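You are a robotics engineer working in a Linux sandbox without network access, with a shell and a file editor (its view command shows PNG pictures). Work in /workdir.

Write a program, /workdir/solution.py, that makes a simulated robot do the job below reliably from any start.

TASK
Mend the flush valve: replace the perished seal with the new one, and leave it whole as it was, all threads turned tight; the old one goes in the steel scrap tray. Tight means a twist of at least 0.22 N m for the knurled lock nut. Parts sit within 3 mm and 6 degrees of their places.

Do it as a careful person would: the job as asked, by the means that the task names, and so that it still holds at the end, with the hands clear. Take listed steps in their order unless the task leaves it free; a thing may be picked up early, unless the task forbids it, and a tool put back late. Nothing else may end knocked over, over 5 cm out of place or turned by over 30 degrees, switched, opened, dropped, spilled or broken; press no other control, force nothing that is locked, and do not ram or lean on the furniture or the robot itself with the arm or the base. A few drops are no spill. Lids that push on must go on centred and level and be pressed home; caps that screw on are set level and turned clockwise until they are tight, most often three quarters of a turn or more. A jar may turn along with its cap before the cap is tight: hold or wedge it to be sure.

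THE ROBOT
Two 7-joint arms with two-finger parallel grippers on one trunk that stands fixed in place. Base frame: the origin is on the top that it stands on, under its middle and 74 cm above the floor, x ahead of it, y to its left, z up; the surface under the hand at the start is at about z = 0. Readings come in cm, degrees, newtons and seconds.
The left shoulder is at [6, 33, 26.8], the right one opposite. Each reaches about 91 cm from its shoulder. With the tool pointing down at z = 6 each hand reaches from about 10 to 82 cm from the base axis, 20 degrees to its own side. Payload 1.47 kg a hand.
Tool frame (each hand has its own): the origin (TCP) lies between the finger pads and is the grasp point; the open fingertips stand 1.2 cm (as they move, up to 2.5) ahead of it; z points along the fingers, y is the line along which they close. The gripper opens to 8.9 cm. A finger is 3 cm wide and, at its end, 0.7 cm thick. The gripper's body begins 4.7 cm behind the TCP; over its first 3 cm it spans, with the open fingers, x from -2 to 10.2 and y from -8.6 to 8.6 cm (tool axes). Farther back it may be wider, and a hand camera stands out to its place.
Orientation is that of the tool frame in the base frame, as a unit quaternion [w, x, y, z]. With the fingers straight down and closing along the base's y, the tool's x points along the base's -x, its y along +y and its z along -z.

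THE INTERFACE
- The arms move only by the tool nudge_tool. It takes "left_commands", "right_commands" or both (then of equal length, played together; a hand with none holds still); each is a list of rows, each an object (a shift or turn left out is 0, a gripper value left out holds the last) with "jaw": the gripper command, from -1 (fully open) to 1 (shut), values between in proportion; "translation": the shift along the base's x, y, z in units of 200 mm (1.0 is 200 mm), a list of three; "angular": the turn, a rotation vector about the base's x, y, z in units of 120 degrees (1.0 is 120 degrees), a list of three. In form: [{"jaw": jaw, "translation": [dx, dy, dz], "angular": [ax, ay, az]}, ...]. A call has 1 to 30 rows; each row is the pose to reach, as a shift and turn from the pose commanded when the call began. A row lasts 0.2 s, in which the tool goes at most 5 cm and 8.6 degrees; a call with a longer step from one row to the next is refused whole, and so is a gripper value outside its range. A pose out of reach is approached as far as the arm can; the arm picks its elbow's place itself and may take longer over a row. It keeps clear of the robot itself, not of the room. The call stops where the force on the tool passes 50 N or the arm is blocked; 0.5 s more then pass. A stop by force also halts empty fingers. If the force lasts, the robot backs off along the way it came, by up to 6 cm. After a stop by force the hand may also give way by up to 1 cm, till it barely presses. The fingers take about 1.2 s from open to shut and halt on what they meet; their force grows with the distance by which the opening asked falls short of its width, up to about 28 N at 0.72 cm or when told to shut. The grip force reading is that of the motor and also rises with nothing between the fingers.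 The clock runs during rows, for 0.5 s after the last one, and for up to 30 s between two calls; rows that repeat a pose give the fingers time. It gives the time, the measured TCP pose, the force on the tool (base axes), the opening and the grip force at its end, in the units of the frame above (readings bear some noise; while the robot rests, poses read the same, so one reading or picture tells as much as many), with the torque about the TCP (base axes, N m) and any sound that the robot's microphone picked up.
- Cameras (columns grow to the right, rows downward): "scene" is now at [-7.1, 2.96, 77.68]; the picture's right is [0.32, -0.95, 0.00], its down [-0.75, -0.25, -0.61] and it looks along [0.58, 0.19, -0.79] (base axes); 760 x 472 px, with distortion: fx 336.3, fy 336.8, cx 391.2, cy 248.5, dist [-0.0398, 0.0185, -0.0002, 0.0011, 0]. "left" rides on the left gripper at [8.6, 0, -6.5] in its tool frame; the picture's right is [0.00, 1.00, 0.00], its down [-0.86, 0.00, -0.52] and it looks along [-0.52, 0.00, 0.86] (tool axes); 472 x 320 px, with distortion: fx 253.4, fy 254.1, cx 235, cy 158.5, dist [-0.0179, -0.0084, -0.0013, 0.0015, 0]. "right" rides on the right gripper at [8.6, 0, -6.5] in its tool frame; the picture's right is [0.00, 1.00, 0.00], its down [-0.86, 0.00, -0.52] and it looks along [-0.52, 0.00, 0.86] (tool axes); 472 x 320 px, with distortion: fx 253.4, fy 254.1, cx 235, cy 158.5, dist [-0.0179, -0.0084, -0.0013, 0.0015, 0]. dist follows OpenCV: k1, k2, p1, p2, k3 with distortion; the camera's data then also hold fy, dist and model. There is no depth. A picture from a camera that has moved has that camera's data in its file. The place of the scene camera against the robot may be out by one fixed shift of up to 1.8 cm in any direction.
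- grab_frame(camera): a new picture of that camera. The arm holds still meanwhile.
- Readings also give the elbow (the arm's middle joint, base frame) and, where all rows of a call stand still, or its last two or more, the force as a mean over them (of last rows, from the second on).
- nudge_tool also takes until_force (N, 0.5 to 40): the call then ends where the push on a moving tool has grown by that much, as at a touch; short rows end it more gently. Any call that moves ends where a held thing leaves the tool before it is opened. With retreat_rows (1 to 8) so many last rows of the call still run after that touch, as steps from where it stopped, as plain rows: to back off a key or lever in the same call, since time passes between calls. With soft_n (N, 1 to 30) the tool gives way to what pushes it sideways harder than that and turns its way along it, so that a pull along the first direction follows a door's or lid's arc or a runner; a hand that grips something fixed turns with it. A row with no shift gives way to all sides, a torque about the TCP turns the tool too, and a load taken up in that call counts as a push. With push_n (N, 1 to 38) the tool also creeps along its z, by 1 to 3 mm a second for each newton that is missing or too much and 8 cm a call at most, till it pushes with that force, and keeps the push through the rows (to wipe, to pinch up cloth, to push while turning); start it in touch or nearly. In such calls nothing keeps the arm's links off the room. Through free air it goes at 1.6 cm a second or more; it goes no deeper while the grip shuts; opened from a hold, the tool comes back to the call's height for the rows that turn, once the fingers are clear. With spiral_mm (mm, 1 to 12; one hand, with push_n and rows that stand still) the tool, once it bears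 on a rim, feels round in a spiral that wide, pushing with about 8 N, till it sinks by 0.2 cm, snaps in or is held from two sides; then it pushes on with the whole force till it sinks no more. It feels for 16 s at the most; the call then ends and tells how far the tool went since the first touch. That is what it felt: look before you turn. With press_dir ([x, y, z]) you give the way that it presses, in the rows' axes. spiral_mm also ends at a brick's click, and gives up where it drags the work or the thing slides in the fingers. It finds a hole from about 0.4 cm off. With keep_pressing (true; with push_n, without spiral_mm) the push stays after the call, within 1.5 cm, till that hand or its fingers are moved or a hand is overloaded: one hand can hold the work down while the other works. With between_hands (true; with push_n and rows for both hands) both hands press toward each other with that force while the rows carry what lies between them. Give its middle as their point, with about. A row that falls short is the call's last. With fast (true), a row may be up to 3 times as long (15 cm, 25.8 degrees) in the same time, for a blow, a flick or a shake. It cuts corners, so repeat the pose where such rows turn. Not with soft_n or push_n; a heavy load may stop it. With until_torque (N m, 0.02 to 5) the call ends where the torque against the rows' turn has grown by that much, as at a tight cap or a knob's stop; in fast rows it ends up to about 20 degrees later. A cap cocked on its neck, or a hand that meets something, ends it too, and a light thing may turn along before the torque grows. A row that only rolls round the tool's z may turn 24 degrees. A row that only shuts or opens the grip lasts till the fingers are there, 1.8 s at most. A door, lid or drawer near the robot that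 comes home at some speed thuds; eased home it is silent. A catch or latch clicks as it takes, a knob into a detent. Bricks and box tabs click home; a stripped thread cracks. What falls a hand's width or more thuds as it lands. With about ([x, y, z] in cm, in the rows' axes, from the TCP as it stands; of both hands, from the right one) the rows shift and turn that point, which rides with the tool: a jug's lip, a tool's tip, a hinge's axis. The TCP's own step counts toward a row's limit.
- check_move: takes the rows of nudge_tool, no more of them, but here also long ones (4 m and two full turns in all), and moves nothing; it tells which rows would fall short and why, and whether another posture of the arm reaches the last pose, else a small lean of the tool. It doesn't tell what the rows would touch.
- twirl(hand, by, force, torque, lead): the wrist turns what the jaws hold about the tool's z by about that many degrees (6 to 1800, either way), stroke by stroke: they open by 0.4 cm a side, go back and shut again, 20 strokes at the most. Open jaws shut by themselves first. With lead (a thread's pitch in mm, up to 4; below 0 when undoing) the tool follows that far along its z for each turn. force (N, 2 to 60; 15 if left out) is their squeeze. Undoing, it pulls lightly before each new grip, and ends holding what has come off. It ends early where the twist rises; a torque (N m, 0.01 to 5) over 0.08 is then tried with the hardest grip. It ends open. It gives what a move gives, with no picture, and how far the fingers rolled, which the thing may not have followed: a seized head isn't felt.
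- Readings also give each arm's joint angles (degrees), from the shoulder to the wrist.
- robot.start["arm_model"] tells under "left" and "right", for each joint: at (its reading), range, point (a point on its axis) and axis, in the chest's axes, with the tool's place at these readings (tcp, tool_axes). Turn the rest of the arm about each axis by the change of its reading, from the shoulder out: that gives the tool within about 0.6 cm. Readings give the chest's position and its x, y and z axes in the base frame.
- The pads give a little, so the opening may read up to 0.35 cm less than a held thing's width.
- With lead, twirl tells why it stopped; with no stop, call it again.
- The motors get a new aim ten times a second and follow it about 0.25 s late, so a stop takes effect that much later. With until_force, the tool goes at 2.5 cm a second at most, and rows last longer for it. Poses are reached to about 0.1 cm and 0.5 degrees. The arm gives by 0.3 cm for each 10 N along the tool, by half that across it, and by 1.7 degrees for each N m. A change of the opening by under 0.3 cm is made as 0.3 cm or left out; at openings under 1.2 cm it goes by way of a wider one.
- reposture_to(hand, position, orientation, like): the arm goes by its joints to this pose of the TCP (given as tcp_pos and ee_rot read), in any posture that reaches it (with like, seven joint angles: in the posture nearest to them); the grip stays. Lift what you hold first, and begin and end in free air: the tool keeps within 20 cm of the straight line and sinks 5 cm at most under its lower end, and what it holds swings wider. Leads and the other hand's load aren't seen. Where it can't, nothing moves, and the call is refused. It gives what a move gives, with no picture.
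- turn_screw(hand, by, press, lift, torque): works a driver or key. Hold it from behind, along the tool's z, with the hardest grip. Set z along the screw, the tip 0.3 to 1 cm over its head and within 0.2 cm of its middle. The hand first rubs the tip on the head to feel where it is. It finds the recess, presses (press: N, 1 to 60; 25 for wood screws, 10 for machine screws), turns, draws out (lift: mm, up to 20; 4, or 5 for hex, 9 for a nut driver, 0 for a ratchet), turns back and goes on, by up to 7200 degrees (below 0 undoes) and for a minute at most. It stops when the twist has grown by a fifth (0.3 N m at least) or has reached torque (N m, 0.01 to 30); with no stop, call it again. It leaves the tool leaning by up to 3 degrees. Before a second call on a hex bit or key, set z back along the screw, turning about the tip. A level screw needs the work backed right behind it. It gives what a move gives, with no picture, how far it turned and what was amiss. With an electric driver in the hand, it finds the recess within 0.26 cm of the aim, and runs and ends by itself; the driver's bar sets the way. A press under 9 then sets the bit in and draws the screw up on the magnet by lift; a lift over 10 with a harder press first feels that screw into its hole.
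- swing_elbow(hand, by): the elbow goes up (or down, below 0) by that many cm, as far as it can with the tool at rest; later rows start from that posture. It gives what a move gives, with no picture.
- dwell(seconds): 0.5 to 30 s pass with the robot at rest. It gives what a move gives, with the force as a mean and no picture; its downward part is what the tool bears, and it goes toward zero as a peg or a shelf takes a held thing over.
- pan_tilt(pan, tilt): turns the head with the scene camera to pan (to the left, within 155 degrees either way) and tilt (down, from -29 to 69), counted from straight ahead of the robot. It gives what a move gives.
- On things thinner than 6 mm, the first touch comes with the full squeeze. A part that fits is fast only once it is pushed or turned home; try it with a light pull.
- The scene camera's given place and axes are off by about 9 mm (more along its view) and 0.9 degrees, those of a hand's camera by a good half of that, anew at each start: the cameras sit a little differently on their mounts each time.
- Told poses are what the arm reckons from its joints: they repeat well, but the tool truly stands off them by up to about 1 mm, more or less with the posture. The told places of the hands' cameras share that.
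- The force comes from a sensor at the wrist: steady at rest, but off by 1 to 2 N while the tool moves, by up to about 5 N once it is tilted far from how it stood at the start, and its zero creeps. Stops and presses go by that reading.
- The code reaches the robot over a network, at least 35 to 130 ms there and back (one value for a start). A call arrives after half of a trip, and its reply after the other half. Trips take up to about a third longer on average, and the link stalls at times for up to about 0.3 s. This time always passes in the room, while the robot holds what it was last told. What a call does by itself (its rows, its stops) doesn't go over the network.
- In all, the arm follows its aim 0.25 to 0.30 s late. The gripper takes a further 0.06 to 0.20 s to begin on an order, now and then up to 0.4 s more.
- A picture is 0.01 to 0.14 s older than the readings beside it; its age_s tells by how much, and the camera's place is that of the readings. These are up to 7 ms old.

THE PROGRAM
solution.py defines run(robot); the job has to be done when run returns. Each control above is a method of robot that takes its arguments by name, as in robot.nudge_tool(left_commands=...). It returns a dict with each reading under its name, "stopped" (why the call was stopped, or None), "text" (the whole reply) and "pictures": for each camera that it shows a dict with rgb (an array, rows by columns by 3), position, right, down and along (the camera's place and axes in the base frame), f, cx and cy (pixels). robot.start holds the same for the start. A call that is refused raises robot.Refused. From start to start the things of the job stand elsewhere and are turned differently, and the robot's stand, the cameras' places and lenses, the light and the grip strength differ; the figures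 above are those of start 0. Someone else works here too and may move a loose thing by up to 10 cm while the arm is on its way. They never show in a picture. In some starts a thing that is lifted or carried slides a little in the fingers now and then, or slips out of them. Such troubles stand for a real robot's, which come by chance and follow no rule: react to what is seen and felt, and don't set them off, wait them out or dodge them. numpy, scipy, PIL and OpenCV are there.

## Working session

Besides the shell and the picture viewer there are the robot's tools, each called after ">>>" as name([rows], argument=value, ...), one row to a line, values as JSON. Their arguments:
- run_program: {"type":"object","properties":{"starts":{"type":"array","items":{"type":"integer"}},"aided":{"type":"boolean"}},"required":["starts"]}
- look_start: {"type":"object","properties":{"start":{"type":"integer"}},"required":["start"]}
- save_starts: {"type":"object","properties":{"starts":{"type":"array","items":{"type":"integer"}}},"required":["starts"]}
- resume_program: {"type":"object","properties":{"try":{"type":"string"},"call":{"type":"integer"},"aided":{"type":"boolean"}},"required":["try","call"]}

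Start 0 reads:
time: 0.0
left_tcp_pos: [33.97, 31.43, 34.83]
left_ee_rot: [-0.001, 0.001, 1.0, -0.001]
left_force: [0.0, 0.0, 0.0]
left_moment: [0.0, 0.0, 0.0]
left_opening: 8.89
left_grip_force: 0.0
left_joint angles: [54.1, -48.4, -30.7, 129.1, -22.4, 94.7, -149.4]
left_elbow: [-2.89, 49.92, 49.6]
right_tcp_pos: [38.99, 3.62, 35.49]
right_ee_rot: [0.0, 0.0, 1.0, 0.0]
right_force: [0.0, 0.0, 0.0]
right_moment: [0.0, 0.0, 0.0]
right_opening: 8.89
right_grip_force: 0.1
right_joint angles: [43.4, 3.2, 4.8, 92.4, -0.3, 84.4, -131.8]
right_elbow: [10.7, -27.99, 55.8]
chest position: [-0.0, -0.01, 26.8]
chest axes: [[1.0, -0.0004, 0.0], [0.0004, 1.0, 0.0], [0.0, 0.0, 1.0]]
head pan, tilt: [18.4, 52.2]
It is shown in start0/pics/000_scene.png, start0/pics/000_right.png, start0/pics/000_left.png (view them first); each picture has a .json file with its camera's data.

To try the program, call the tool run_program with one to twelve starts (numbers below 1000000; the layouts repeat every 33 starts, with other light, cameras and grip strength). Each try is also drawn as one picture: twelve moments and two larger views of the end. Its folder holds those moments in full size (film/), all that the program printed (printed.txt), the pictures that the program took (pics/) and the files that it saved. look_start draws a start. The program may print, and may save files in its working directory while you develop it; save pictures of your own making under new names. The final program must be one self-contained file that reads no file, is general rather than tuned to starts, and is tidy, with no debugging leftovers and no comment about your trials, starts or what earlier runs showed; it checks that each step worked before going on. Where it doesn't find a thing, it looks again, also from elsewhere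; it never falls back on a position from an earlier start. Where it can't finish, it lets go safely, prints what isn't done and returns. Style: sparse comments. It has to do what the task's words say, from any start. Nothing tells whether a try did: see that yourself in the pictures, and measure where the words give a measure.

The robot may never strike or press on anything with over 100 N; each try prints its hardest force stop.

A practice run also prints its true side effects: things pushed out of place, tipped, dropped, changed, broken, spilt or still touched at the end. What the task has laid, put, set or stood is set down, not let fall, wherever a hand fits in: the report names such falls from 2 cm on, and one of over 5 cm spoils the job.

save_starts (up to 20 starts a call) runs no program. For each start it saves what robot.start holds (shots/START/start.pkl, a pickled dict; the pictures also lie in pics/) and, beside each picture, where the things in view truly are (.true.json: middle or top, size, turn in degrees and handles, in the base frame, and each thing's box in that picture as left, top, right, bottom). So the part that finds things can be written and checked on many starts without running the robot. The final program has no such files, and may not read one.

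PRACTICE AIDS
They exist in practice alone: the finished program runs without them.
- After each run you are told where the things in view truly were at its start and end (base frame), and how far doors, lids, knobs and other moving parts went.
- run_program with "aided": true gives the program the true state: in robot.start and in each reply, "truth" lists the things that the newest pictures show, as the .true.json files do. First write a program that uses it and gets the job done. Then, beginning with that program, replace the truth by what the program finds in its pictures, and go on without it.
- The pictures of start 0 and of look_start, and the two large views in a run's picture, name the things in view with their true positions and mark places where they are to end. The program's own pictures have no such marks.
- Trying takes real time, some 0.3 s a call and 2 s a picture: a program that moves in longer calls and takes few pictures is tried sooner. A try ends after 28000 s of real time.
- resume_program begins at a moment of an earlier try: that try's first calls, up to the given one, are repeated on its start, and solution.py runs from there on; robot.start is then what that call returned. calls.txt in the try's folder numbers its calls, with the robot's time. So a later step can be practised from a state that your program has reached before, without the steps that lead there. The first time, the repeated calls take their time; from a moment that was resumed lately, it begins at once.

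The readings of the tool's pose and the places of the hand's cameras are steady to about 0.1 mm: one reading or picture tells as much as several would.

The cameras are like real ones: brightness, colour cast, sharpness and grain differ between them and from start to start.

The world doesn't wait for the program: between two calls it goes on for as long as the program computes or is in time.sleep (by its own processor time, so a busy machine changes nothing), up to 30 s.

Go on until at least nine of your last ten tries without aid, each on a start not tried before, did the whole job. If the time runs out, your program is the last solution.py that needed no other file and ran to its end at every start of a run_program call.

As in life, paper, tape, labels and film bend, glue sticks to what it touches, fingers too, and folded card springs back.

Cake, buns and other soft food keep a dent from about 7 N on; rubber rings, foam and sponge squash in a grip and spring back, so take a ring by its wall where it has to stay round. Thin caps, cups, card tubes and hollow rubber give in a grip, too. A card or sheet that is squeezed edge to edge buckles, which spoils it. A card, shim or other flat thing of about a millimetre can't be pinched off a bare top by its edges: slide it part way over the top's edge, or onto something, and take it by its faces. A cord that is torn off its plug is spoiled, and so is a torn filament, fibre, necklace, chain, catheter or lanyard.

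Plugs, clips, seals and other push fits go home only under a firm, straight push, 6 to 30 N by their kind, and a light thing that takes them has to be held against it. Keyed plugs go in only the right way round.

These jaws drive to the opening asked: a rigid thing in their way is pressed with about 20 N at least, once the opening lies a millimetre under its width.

```bash
cd /workdir; ls -laR . | head -50; cat start0/pics/*.json; nproc; free -g; python3 -c "import cv2, numpy, scipy; print(cv2.__version__, numpy.__version__, scipy.__version__)"
```

```text
.:
total 16
drwxr-xr-x  4 agent agent 4096 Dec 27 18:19 .
drwxr-xr-x 22 root  root  4096 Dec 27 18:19 ..
drwxr-xr-x  2 agent agent 4096 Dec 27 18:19 pics
drwxr-xr-x  3 agent agent 4096 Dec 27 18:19 start0

./pics:
total 8
drwxr-xr-x 2 agent agent 4096 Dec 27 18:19 .
drwxr-xr-x 4 agent agent 4096 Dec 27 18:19 ..

./start0:
total 12
drwxr-xr-x 3 agent agent 4096 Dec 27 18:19 .
drwxr-xr-x 4 agent agent 4096 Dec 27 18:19 ..
drwxr-xr-x 2 agent agent 4096 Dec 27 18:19 pics

./start0/pics:
total 952
drwxr-xr-x 2 agent agent   4096 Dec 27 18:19 .
drwxr-xr-x 3 agent agent   4096 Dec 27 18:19 ..
-rw-r--r-- 1 agent agent    269 Jan  1  1970 000_left.json
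-rw-r--r-- 1 agent agent 238022 Jan  1  1970 000_left.png
-rw-r--r-- 1 agent agent    271 Jan  1  1970 000_right.json
-rw-r--r-- 1 agent agent 253273 Jan  1  1970 000_right.png
-rw-r--r-- 1 agent agent    269 Jan  1  1970 000_scene.json
-rw-r--r-- 1 agent agent 454988 Jan  1  1970 000_scene.png
{"position": [25.44, 31.45, 41.36], "right": [-0.0, 1.0, -0.0005], "down": [0.857, 0.0002, 0.5154], "along": [0.5154, -0.0004, -0.857], "f": 253.4, "cx": 235.0, "cy": 158.5, "fy": 254.1, "dist": [-0.0179, -0.0084, -0.0013, 0.0015, 0], "model": "radial", "age_s": 0.045}{"position": [30.39, 3.55, 41.93], "right": [-0.0005, 1.0, 0.0006], "down": [0.8559, 0.0001, 0.5173], "along": [0.5173, 0.0008, -0.8559], "f": 253.4, "cx": 235.0, "cy": 158.5, "fy": 254.1, "dist": [-0.0179, -0.0084, -0.0013, 0.0015, 0], "model": "radial", "age_s": 0.048}{"position": [-7.1, 2.96, 77.68], "right": [0.3152, -0.949, 0.0], "down": [-0.75, -0.2491, -0.6127], "along": [0.5815, 0.1932, -0.7903], "f": 336.3, "cx": 391.2, "cy": 248.5, "fy": 336.8, "dist": [-0.0398, 0.0185, -0.0002, 0.0011, 0], "model": "radial", "age_s": 0.043}2
               total        used        free      shared  buff/cache   available
Mem:               3           0           3           0           0           3
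Swap:              0           0           0
4.12.0 2.3.5 1.16.1
```

View /workdir/start0/pics/000_scene.png

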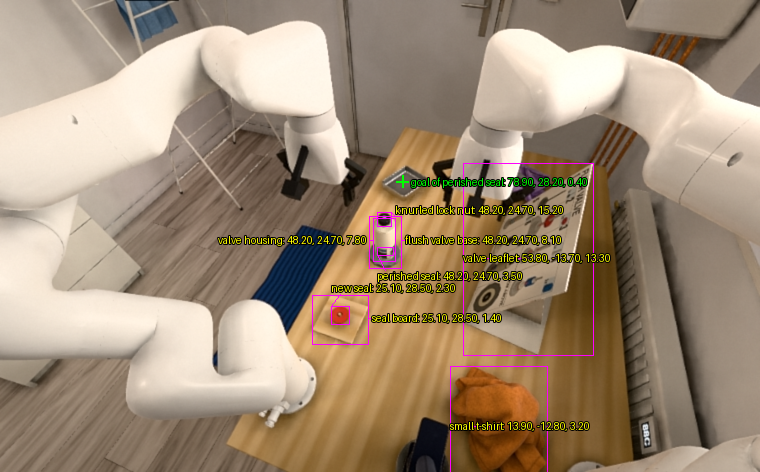

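View /workdir/start0/pics/000_right.png

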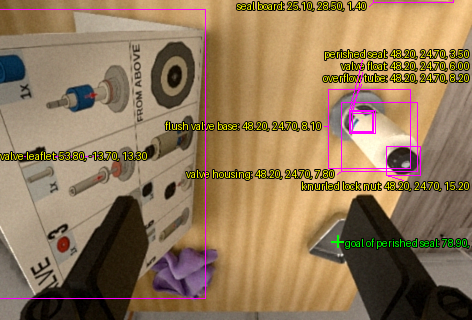

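View /workdir/start0/pics/000_left.png

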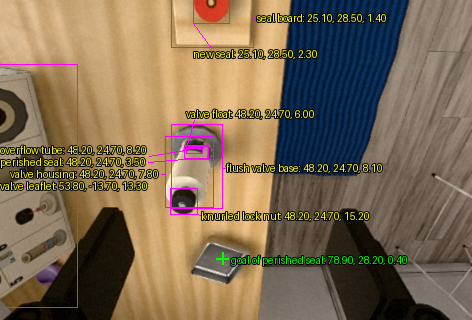

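>>> save_starts(starts=[0,1,2,3,4,5,6,7,8,9,10,11,12,13,14,15,16,17,18,19])

```text
shots/0: start.pkl, pics/000_scene.true.json, pics/000_right.true.json, pics/000_left.true.json
shots/1: start.pkl, pics/000_scene.true.json, pics/000_right.true.json, pics/000_left.true.json
shots/2: start.pkl, pics/000_scene.true.json, pics/000_right.true.json, pics/000_left.true.json
shots/3: start.pkl, pics/000_scene.true.json, pics/000_right.true.json, pics/000_left.true.json
shots/4: start.pkl, pics/000_scene.true.json, pics/000_right.true.json, pics/000_left.true.json
shots/5: start.pkl, pics/000_scene.true.json, pics/000_right.true.json, pics/000_left.true.json
shots/6: start.pkl, pics/000_scene.true.json, pics/000_right.true.json, pics/000_left.true.json
shots/7: start.pkl, pics/000_scene.true.json, pics/000_right.true.json, pics/000_left.true.json
shots/8: start.pkl, pics/000_scene.true.json, pics/000_right.true.json, pics/000_left.true.json
shots/9: start.pkl, pics/000_scene.true.json, pics/000_right.true.json, pics/000_left.true.json
shots/10: start.pkl, pics/000_scene.true.json, pics/000_right.true.json, pics/000_left.true.json
shots/11: start.pkl, pics/000_scene.true.json, pics/000_right.true.json, pics/000_left.true.json
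shots/12: start.pkl, pics/000_scene.true.json, pics/000_right.true.json, pics/000_left.true.json
shots/13: start.pkl, pics/000_scene.true.json, pics/000_right.true.json, pics/000_left.true.json
shots/14: start.pkl, pics/000_scene.true.json, pics/000_right.true.json, pics/000_left.true.json
shots/15: start.pkl, pics/000_scene.true.json, pics/000_right.true.json, pics/000_left.true.json
shots/16: start.pkl, pics/000_scene.true.json, pics/000_right.true.json, pics/000_left.true.json
shots/17: start.pkl, pics/000_scene.true.json, pics/000_right.true.json, pics/000_left.true.json
shots/18: start.pkl, pics/000_scene.true.json, pics/000_right.true.json, pics/000_left.true.json
shots/19: start.pkl, pics/000_scene.true.json, pics/000_right.true.json, pics/000_left.true.json
```

```bash
cd /workdir; ls -R shots/0; for c in scene left right; do python3 -c "
import json
d=json.load(open('shots/0/pics/000_$c.true.json'))
print(json.dumps(d)[:6000])
"; done; python3 -c "
import pickle
d=pickle.load(open('shots/0/start.pkl','rb'))
for k,v in d.items():
    if k=='pictures':
        for c,p in v.items(): print(c,{a:(b if a!='rgb' else b.shape) for a,b in p.items()})
    else: print(k,repr(v))
"
```

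```text
shots/0:
pics
start.pkl

shots/0/pics:
000_left.json
000_left.png
000_left.true.json
000_right.json
000_right.png
000_right.true.json
000_scene.json
000_scene.png
000_scene.true.json
{"time_s": 0.0, "things": [{"name": "flush valve base", "centre": [48.2, 24.7, 8.1], "size": [9.4, 9.4, 16.1], "yaw": 177.0, "tilt": 0, "foot_top_z": [0.0, 16.1], "box": [369, 216, 401, 268]}, {"name": "new seal", "centre": [25.1, 28.5, 2.3], "size": [4.7, 4.7, 0.5], "yaw": 179.0, "tilt": 0, "foot_top_z": [2.0, 2.5], "box": [331, 306, 349, 324]}, {"name": "overflow tube", "centre": [48.2, 24.7, 8.2], "size": [4.4, 4.4, 9.0], "yaw": 177.0, "tilt": 0, "foot_top_z": [3.7, 12.7]}, {"name": "valve float", "centre": [48.2, 24.7, 6.0], "size": [4.3, 4.3, 3.6], "yaw": 177.0, "tilt": 0, "foot_top_z": [4.2, 7.8]}, {"name": "valve housing", "centre": [48.2, 24.7, 7.8], "size": [5.8, 5.8, 13.2], "yaw": 177.0, "tilt": 0, "foot_top_z": [1.2, 14.4], "box": [373, 218, 395, 261]}, {"name": "knurled lock nut", "centre": [48.2, 24.7, 15.2], "size": [3.4, 3.4, 1.6], "yaw": 177.0, "tilt": 0, "foot_top_z": [14.4, 16.0], "box": [377, 212, 391, 226]}, {"name": "perished seal", "centre": [48.2, 24.7, 3.5], "size": [4.7, 4.7, 0.5], "yaw": 177.0, "tilt": 0, "foot_top_z": [3.2, 3.7], "box": [377, 247, 393, 255]}, {"name": "scrap", "top": [78.9, 28.2, 0.4], "size": [12.4, 10.4], "yaw": 154.0}, {"name": "valve leaflet", "centre": [53.8, -13.7, 13.3], "size": [42.0, 19.3, 26.5], "yaw": 172.0, "tilt": 0, "foot_top_z": [0.0, 26.5], "box": [463, 163, 593, 355]}, {"name": "seal board", "centre": [25.1, 28.5, 1.4], "size": [11.0, 11.0, 2.8], "yaw": 179.0, "tilt": 0, "foot_top_z": [0.0, 2.8], "box": [312, 295, 368, 344]}, {"name": "small t-shirt", "centre": [13.9, -12.8, 3.2], "corners": [[9.5, -22.7, 0.2], [23.9, -5.7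, 0.4], [19.0, -2.7, 0.4], [2.2, -17.5, 0.8]], "top_z": 11.1, "own_corners": [[13.5, -4.9, 0.1], [14.3, -12.1, 0.1], [4.1, -17.7, 0.1], [21.6, -7.3, 0.1]], "lies_open": 0.21, "neck": [11.7, -21.2, 0.5], "box": [450, 366, 547, 492]}]}
{"time_s": 0.0, "things": [{"name": "flush valve base", "centre": [48.2, 24.7, 8.1], "size": [9.4, 9.4, 16.1], "yaw": 177.0, "tilt": 0, "foot_top_z": [0.0, 16.1], "box": [171, 124, 222, 208]}, {"name": "new seal", "centre": [25.1, 28.5, 2.3], "size": [4.7, 4.7, 0.5], "yaw": 179.0, "tilt": 0, "foot_top_z": [2.0, 2.5], "box": [193, -12, 229, 23]}, {"name": "overflow tube", "centre": [48.2, 24.7, 8.2], "size": [4.4, 4.4, 9.0], "yaw": 177.0, "tilt": 0, "foot_top_z": [3.7, 12.7], "box": [184, 146, 208, 158]}, {"name": "valve float", "centre": [48.2, 24.7, 6.0], "size": [4.3, 4.3, 3.6], "yaw": 177.0, "tilt": 0, "foot_top_z": [4.2, 7.8], "box": [186, 148, 202, 153]}, {"name": "valve housing", "centre": [48.2, 24.7, 7.8], "size": [5.8, 5.8, 13.2], "yaw": 177.0, "tilt": 0, "foot_top_z": [1.2, 14.4], "box": [165, 136, 213, 207]}, {"name": "knurled lock nut", "centre": [48.2, 24.7, 15.2], "size": [3.4, 3.4, 1.6], "yaw": 177.0, "tilt": 0, "foot_top_z": [14.4, 16.0], "box": [170, 188, 197, 214]}, {"name": "perished seal", "centre": [48.2, 24.7, 3.5], "size": [4.7, 4.7, 0.5], "yaw": 177.0, "tilt": 0, "foot_top_z": [3.2, 3.7], "box": [184, 145, 208, 159]}, {"name": "scrap", "top": [78.9, 28.2, 0.4], "size": [12.4, 10.4], "yaw": 154.0}, {"name": "valve leaflet", "centre": [53.8, -13.7, 13.3], "size": [42.0, 19.3, 26.5], "yaw": 172.0, "tilt": 0, "foot_top_z": [0.0, 26.5], "box": [-10, 64, 77, 307]}, {"name": "seal board", "centre": [25.1, 28.5, 1.4], "size": [11.0, 11.0, 2.8], "yaw": 179.0, "tilt": 0, "foot_top_z": [0.0, 2.8], "box": [171, -12, 253, 47]}, {"name":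 "small t-shirt", "centre": [13.9, -12.8, 3.2], "corners": [[9.5, -22.7, 0.2], [23.9, -5.7, 0.4], [19.0, -2.7, 0.4], [2.2, -17.5, 0.8]], "top_z": 11.1, "own_corners": [[13.5, -4.9, 0.1], [14.3, -12.1, 0.1], [4.1, -17.7, 0.1], [21.6, -7.3, 0.1]], "lies_open": 0.21, "neck": [11.7, -21.2, 0.5]}]}
{"time_s": 0.0, "things": [{"name": "flush valve base", "centre": [48.2, 24.7, 8.1], "size": [9.4, 9.4, 16.1], "yaw": 177.0, "tilt": 0, "foot_top_z": [0.0, 16.1], "box": [328, 89, 410, 168]}, {"name": "new seal", "centre": [25.1, 28.5, 2.3], "size": [4.7, 4.7, 0.5], "yaw": 179.0, "tilt": 0, "foot_top_z": [2.0, 2.5]}, {"name": "overflow tube", "centre": [48.2, 24.7, 8.2], "size": [4.4, 4.4, 9.0], "yaw": 177.0, "tilt": 0, "foot_top_z": [3.7, 12.7], "box": [350, 111, 373, 132]}, {"name": "valve float", "centre": [48.2, 24.7, 6.0], "size": [4.3, 4.3, 3.6], "yaw": 177.0, "tilt": 0, "foot_top_z": [4.2, 7.8], "box": [352, 113, 372, 131]}, {"name": "valve housing", "centre": [48.2, 24.7, 7.8], "size": [5.8, 5.8, 13.2], "yaw": 177.0, "tilt": 0, "foot_top_z": [1.2, 14.4], "box": [341, 102, 417, 171]}, {"name": "knurled lock nut", "centre": [48.2, 24.7, 15.2], "size": [3.4, 3.4, 1.6], "yaw": 177.0, "tilt": 0, "foot_top_z": [14.4, 16.0], "box": [386, 146, 420, 175]}, {"name": "perished seal", "centre": [48.2, 24.7, 3.5], "size": [4.7, 4.7, 0.5], "yaw": 177.0, "tilt": 0, "foot_top_z": [3.2, 3.7], "box": [349, 110, 375, 133]}, {"name": "scrap", "top": [78.9, 28.2, 0.4], "size": [12.4, 10.4], "yaw": 154.0}, {"name": "valve leaflet", "centre": [53.8, -13.7, 13.3], "size": [42.0, 19.3, 26.5], "yaw": 172.0, "tilt": 0, "foot_top_z": [0.0, 26.5], "box": [-8, 9, 205, 298]}, {"name": "seal board", "centre": [25.1, 28.5, 1.4], "size": [11.0, 11.0, 2.8], "yaw": 179.0, "tilt": 0, "foot_top_z": [0.0, 2.8],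 "box": [373, -11, 453, 2]}, {"name": "small t-shirt", "centre": [13.9, -12.8, 3.2], "corners": [[9.5, -22.7, 0.2], [23.9, -5.7, 0.4], [19.0, -2.7, 0.4], [2.2, -17.5, 0.8]], "top_z": 11.1, "own_corners": [[13.5, -4.9, 0.1], [14.3, -12.1, 0.1], [4.1, -17.7, 0.1], [21.6, -7.3, 0.1]], "lies_open": 0.21, "neck": [11.7, -21.2, 0.5]}]}
stopped None
text 'time: 0.0\nleft_tcp_pos: [33.97, 31.43, 34.83]\nleft_ee_rot: [-0.001, 0.001, 1.0, -0.001]\nleft_force: [0.0, 0.0, 0.0]\nleft_moment: [0.0, 0.0, 0.0]\nleft_opening: 8.89\nleft_grip_force: 0.0\nleft_joint angles: [54.1, -48.4, -30.7, 129.1, -22.4, 94.7, -149.4]\nleft_elbow: [-2.89, 49.92, 49.6]\nright_tcp_pos: [38.99, 3.62, 35.49]\nright_ee_rot: [0.0, 0.0, 1.0, 0.0]\nright_force: [0.0, 0.0, 0.0]\nright_moment: [0.0, 0.0, 0.0]\nright_opening: 8.89\nright_grip_force: 0.1\nright_joint angles: [43.4, 3.2, 4.8, 92.4, -0.3, 84.4, -131.8]\nright_elbow: [10.7, -27.99, 55.8]\nchest position: [-0.0, -0.01, 26.8]\nchest axes: [[1.0, -0.0004, 0.0], [0.0004, 1.0, 0.0], [0.0, 0.0, 1.0]]\nhead pan, tilt: [18.4, 52.2]'
time 0.0
left_tcp_pos [33.97, 31.43, 34.83]
left_ee_rot [-0.001, 0.001, 1.0, -0.001]
left_force [0.0, 0.0, 0.0]
left_moment [0.0, 0.0, 0.0]
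left_opening 8.89
left_grip_force 0.0
left_joint angles [54.1, -48.4, -30.7, 129.1, -22.4, 94.7, -149.4]
left_elbow [-2.89, 49.92, 49.6]
right_tcp_pos [38.99, 3.62, 35.49]
right_ee_rot [0.0, 0.0, 1.0, 0.0]
right_force [0.0, 0.0, 0.0]
right_moment [0.0, 0.0, 0.0]
right_opening 8.89
right_grip_force 0.1
right_joint angles [43.4, 3.2, 4.8, 92.4, -0.3, 84.4, -131.8]
right_elbow [10.7, -27.99, 55.8]
chest position [-0.0, -0.01, 26.8]
chest axes [[1.0, -0.0004, 0.0], [0.0004, 1.0, 0.0], [0.0, 0.0, 1.0]]
head pan, tilt [18.4, 52.2]
scene {'position': array([-7.1 ,  2.96, 77.68]), 'right': array([ 0.3152, -0.949 ,  0.    ]), 'down': array([-0.75  , -0.2491, -0.6127]), 'along': array([ 0.5815,  0.1932, -0.7903]), 'f': 336.3, 'cx': 391.2, 'cy': 248.5, 'fy': 336.8, 'dist': array([-0.0398,  0.0185, -0.0002,  0.0011,  0.    ]), 'model': 'radial', 'age_s': 0.043, 'rgb': (472, 760, 3)}
right {'position': array([30.39,  3.55, 41.93]), 'right': array([-5.e-04,  1.e+00,  6.e-04]), 'down': array([8.559e-01, 1.000e-04, 5.173e-01]), 'along': array([ 5.173e-01,  8.000e-04, -8.559e-01]), 'f': 253.4, 'cx': 235.0, 'cy': 158.5, 'fy': 254.1, 'dist': array([-0.0179, -0.0084, -0.0013,  0.0015,  0.    ]), 'model': 'radial', 'age_s': 0.048, 'rgb': (320, 472, 3)}
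left {'position': array([25.44, 31.45, 41.36]), 'right': array([-0.e+00,  1.e+00, -5.e-04]), 'down': array([8.570e-01, 2.000e-04, 5.154e-01]), 'along': array([ 5.154e-01, -4.000e-04, -8.570e-01]), 'f': 253.4, 'cx': 235.0, 'cy': 158.5, 'fy': 254.1, 'dist': array([-0.0179, -0.0084, -0.0013,  0.0015,  0.    ]), 'model': 'radial', 'age_s': 0.045, 'rgb': (320, 472, 3)}
arm_model {'left': {'at': [54.08, -48.35, -30.71, 129.06, -22.4, 94.66, -149.41], 'range': [[-175.0, 175.0], [-116.0, 118.0], [-175.0, 175.0], [-3.0, 181.0], [-175.0, 175.0], [-95.0, 178.0], [-175.0, 175.0]], 'point': [[6.0, 33.0, 0.0], [6.0, 33.0, 0.0], [-6.84, 50.73, 19.47], [-2.91, 49.88, 22.85], [27.48, 35.32, 32.73], [27.48, 35.32, 32.73], [34.0, 31.44, 23.02]], 'axis': [[0.0, 0.0, -1.0], [0.8098, 0.5867, 0.0], [0.4384, -0.6052, -0.6645], [0.4971, 0.7792, -0.3817], [-0.8577, 0.5079, -0.0801], [0.5097, 0.8603, -0.002], [0.002, 0.0011, 1.0]], 'slides': [False, False, False, False, False, False, False], 'tcp': [33.97, 31.42, 8.04], 'tool_axes': [[-1.0, 0.0009, 0.002], [0.0009, 1.0, -0.0011], [-0.002, -0.0011, -1.0]]}, 'right': {'at': [43.4, 3.17, 4.78, 92.39, -0.26, 84.44, -131.78], 'range': [[-175.0, 175.0], [-116.0, 118.0], [-175.0, 175.0], [-3.0, 181.0], [-175.0, 175.0], [-95.0, 178.0], [-175.0, 175.0]], 'point': [[6.0, -33.0, 0.0], [6.0, -33.0, 0.0], [7.18, -31.89, 29.26], [10.67, -27.98, 28.97], [33.92, -2.03, 33.37], [33.92, -2.03, 33.37], [38.98, 3.64, 23.67]], 'axis': [[0.0, 0.0, 1.0], [-0.6871, 0.7265, 0.0], [0.0402, 0.038, 0.9985], [-0.7452, 0.6668, 0.0046], [0.6634, 0.742, -0.0967], [-0.7455, 0.6665, 0.0], [0.0001, 0.0001, -1.0]], 'slides': [False, False, False, False, False, False, False], 'tcp': [38.99, 3.64, 8.69], 'tool_axes': [[-1.0, 0.0003, -0.0001], [0.0003, 1.0, 0.0001], [0.0001, 0.0001, -1.0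]]}}
```

>>> save_starts(starts=[20,21,22,23,24,25,26,27,28,29,30,31,32])

```text
shots/20: start.pkl, pics/000_scene.true.json, pics/000_right.true.json, pics/000_left.true.json
shots/21: start.pkl, pics/000_scene.true.json, pics/000_right.true.json, pics/000_left.true.json
shots/22: start.pkl, pics/000_scene.true.json, pics/000_right.true.json, pics/000_left.true.json
shots/23: start.pkl, pics/000_scene.true.json, pics/000_right.true.json, pics/000_left.true.json
shots/24: start.pkl, pics/000_scene.true.json, pics/000_right.true.json, pics/000_left.true.json
shots/25: start.pkl, pics/000_scene.true.json, pics/000_right.true.json, pics/000_left.true.json
start 26: the simulator could not run this start; take another
shots/27: start.pkl, pics/000_scene.true.json, pics/000_right.true.json, pics/000_left.true.json
shots/28: start.pkl, pics/000_scene.true.json, pics/000_right.true.json, pics/000_left.true.json
shots/29: start.pkl, pics/000_scene.true.json, pics/000_right.true.json, pics/000_left.true.json
shots/30: start.pkl, pics/000_scene.true.json, pics/000_right.true.json, pics/000_left.true.json
shots/31: start.pkl, pics/000_scene.true.json, pics/000_right.true.json, pics/000_left.true.json
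shots/32: start.pkl, pics/000_scene.true.json, pics/000_right.true.json, pics/000_left.true.json
```

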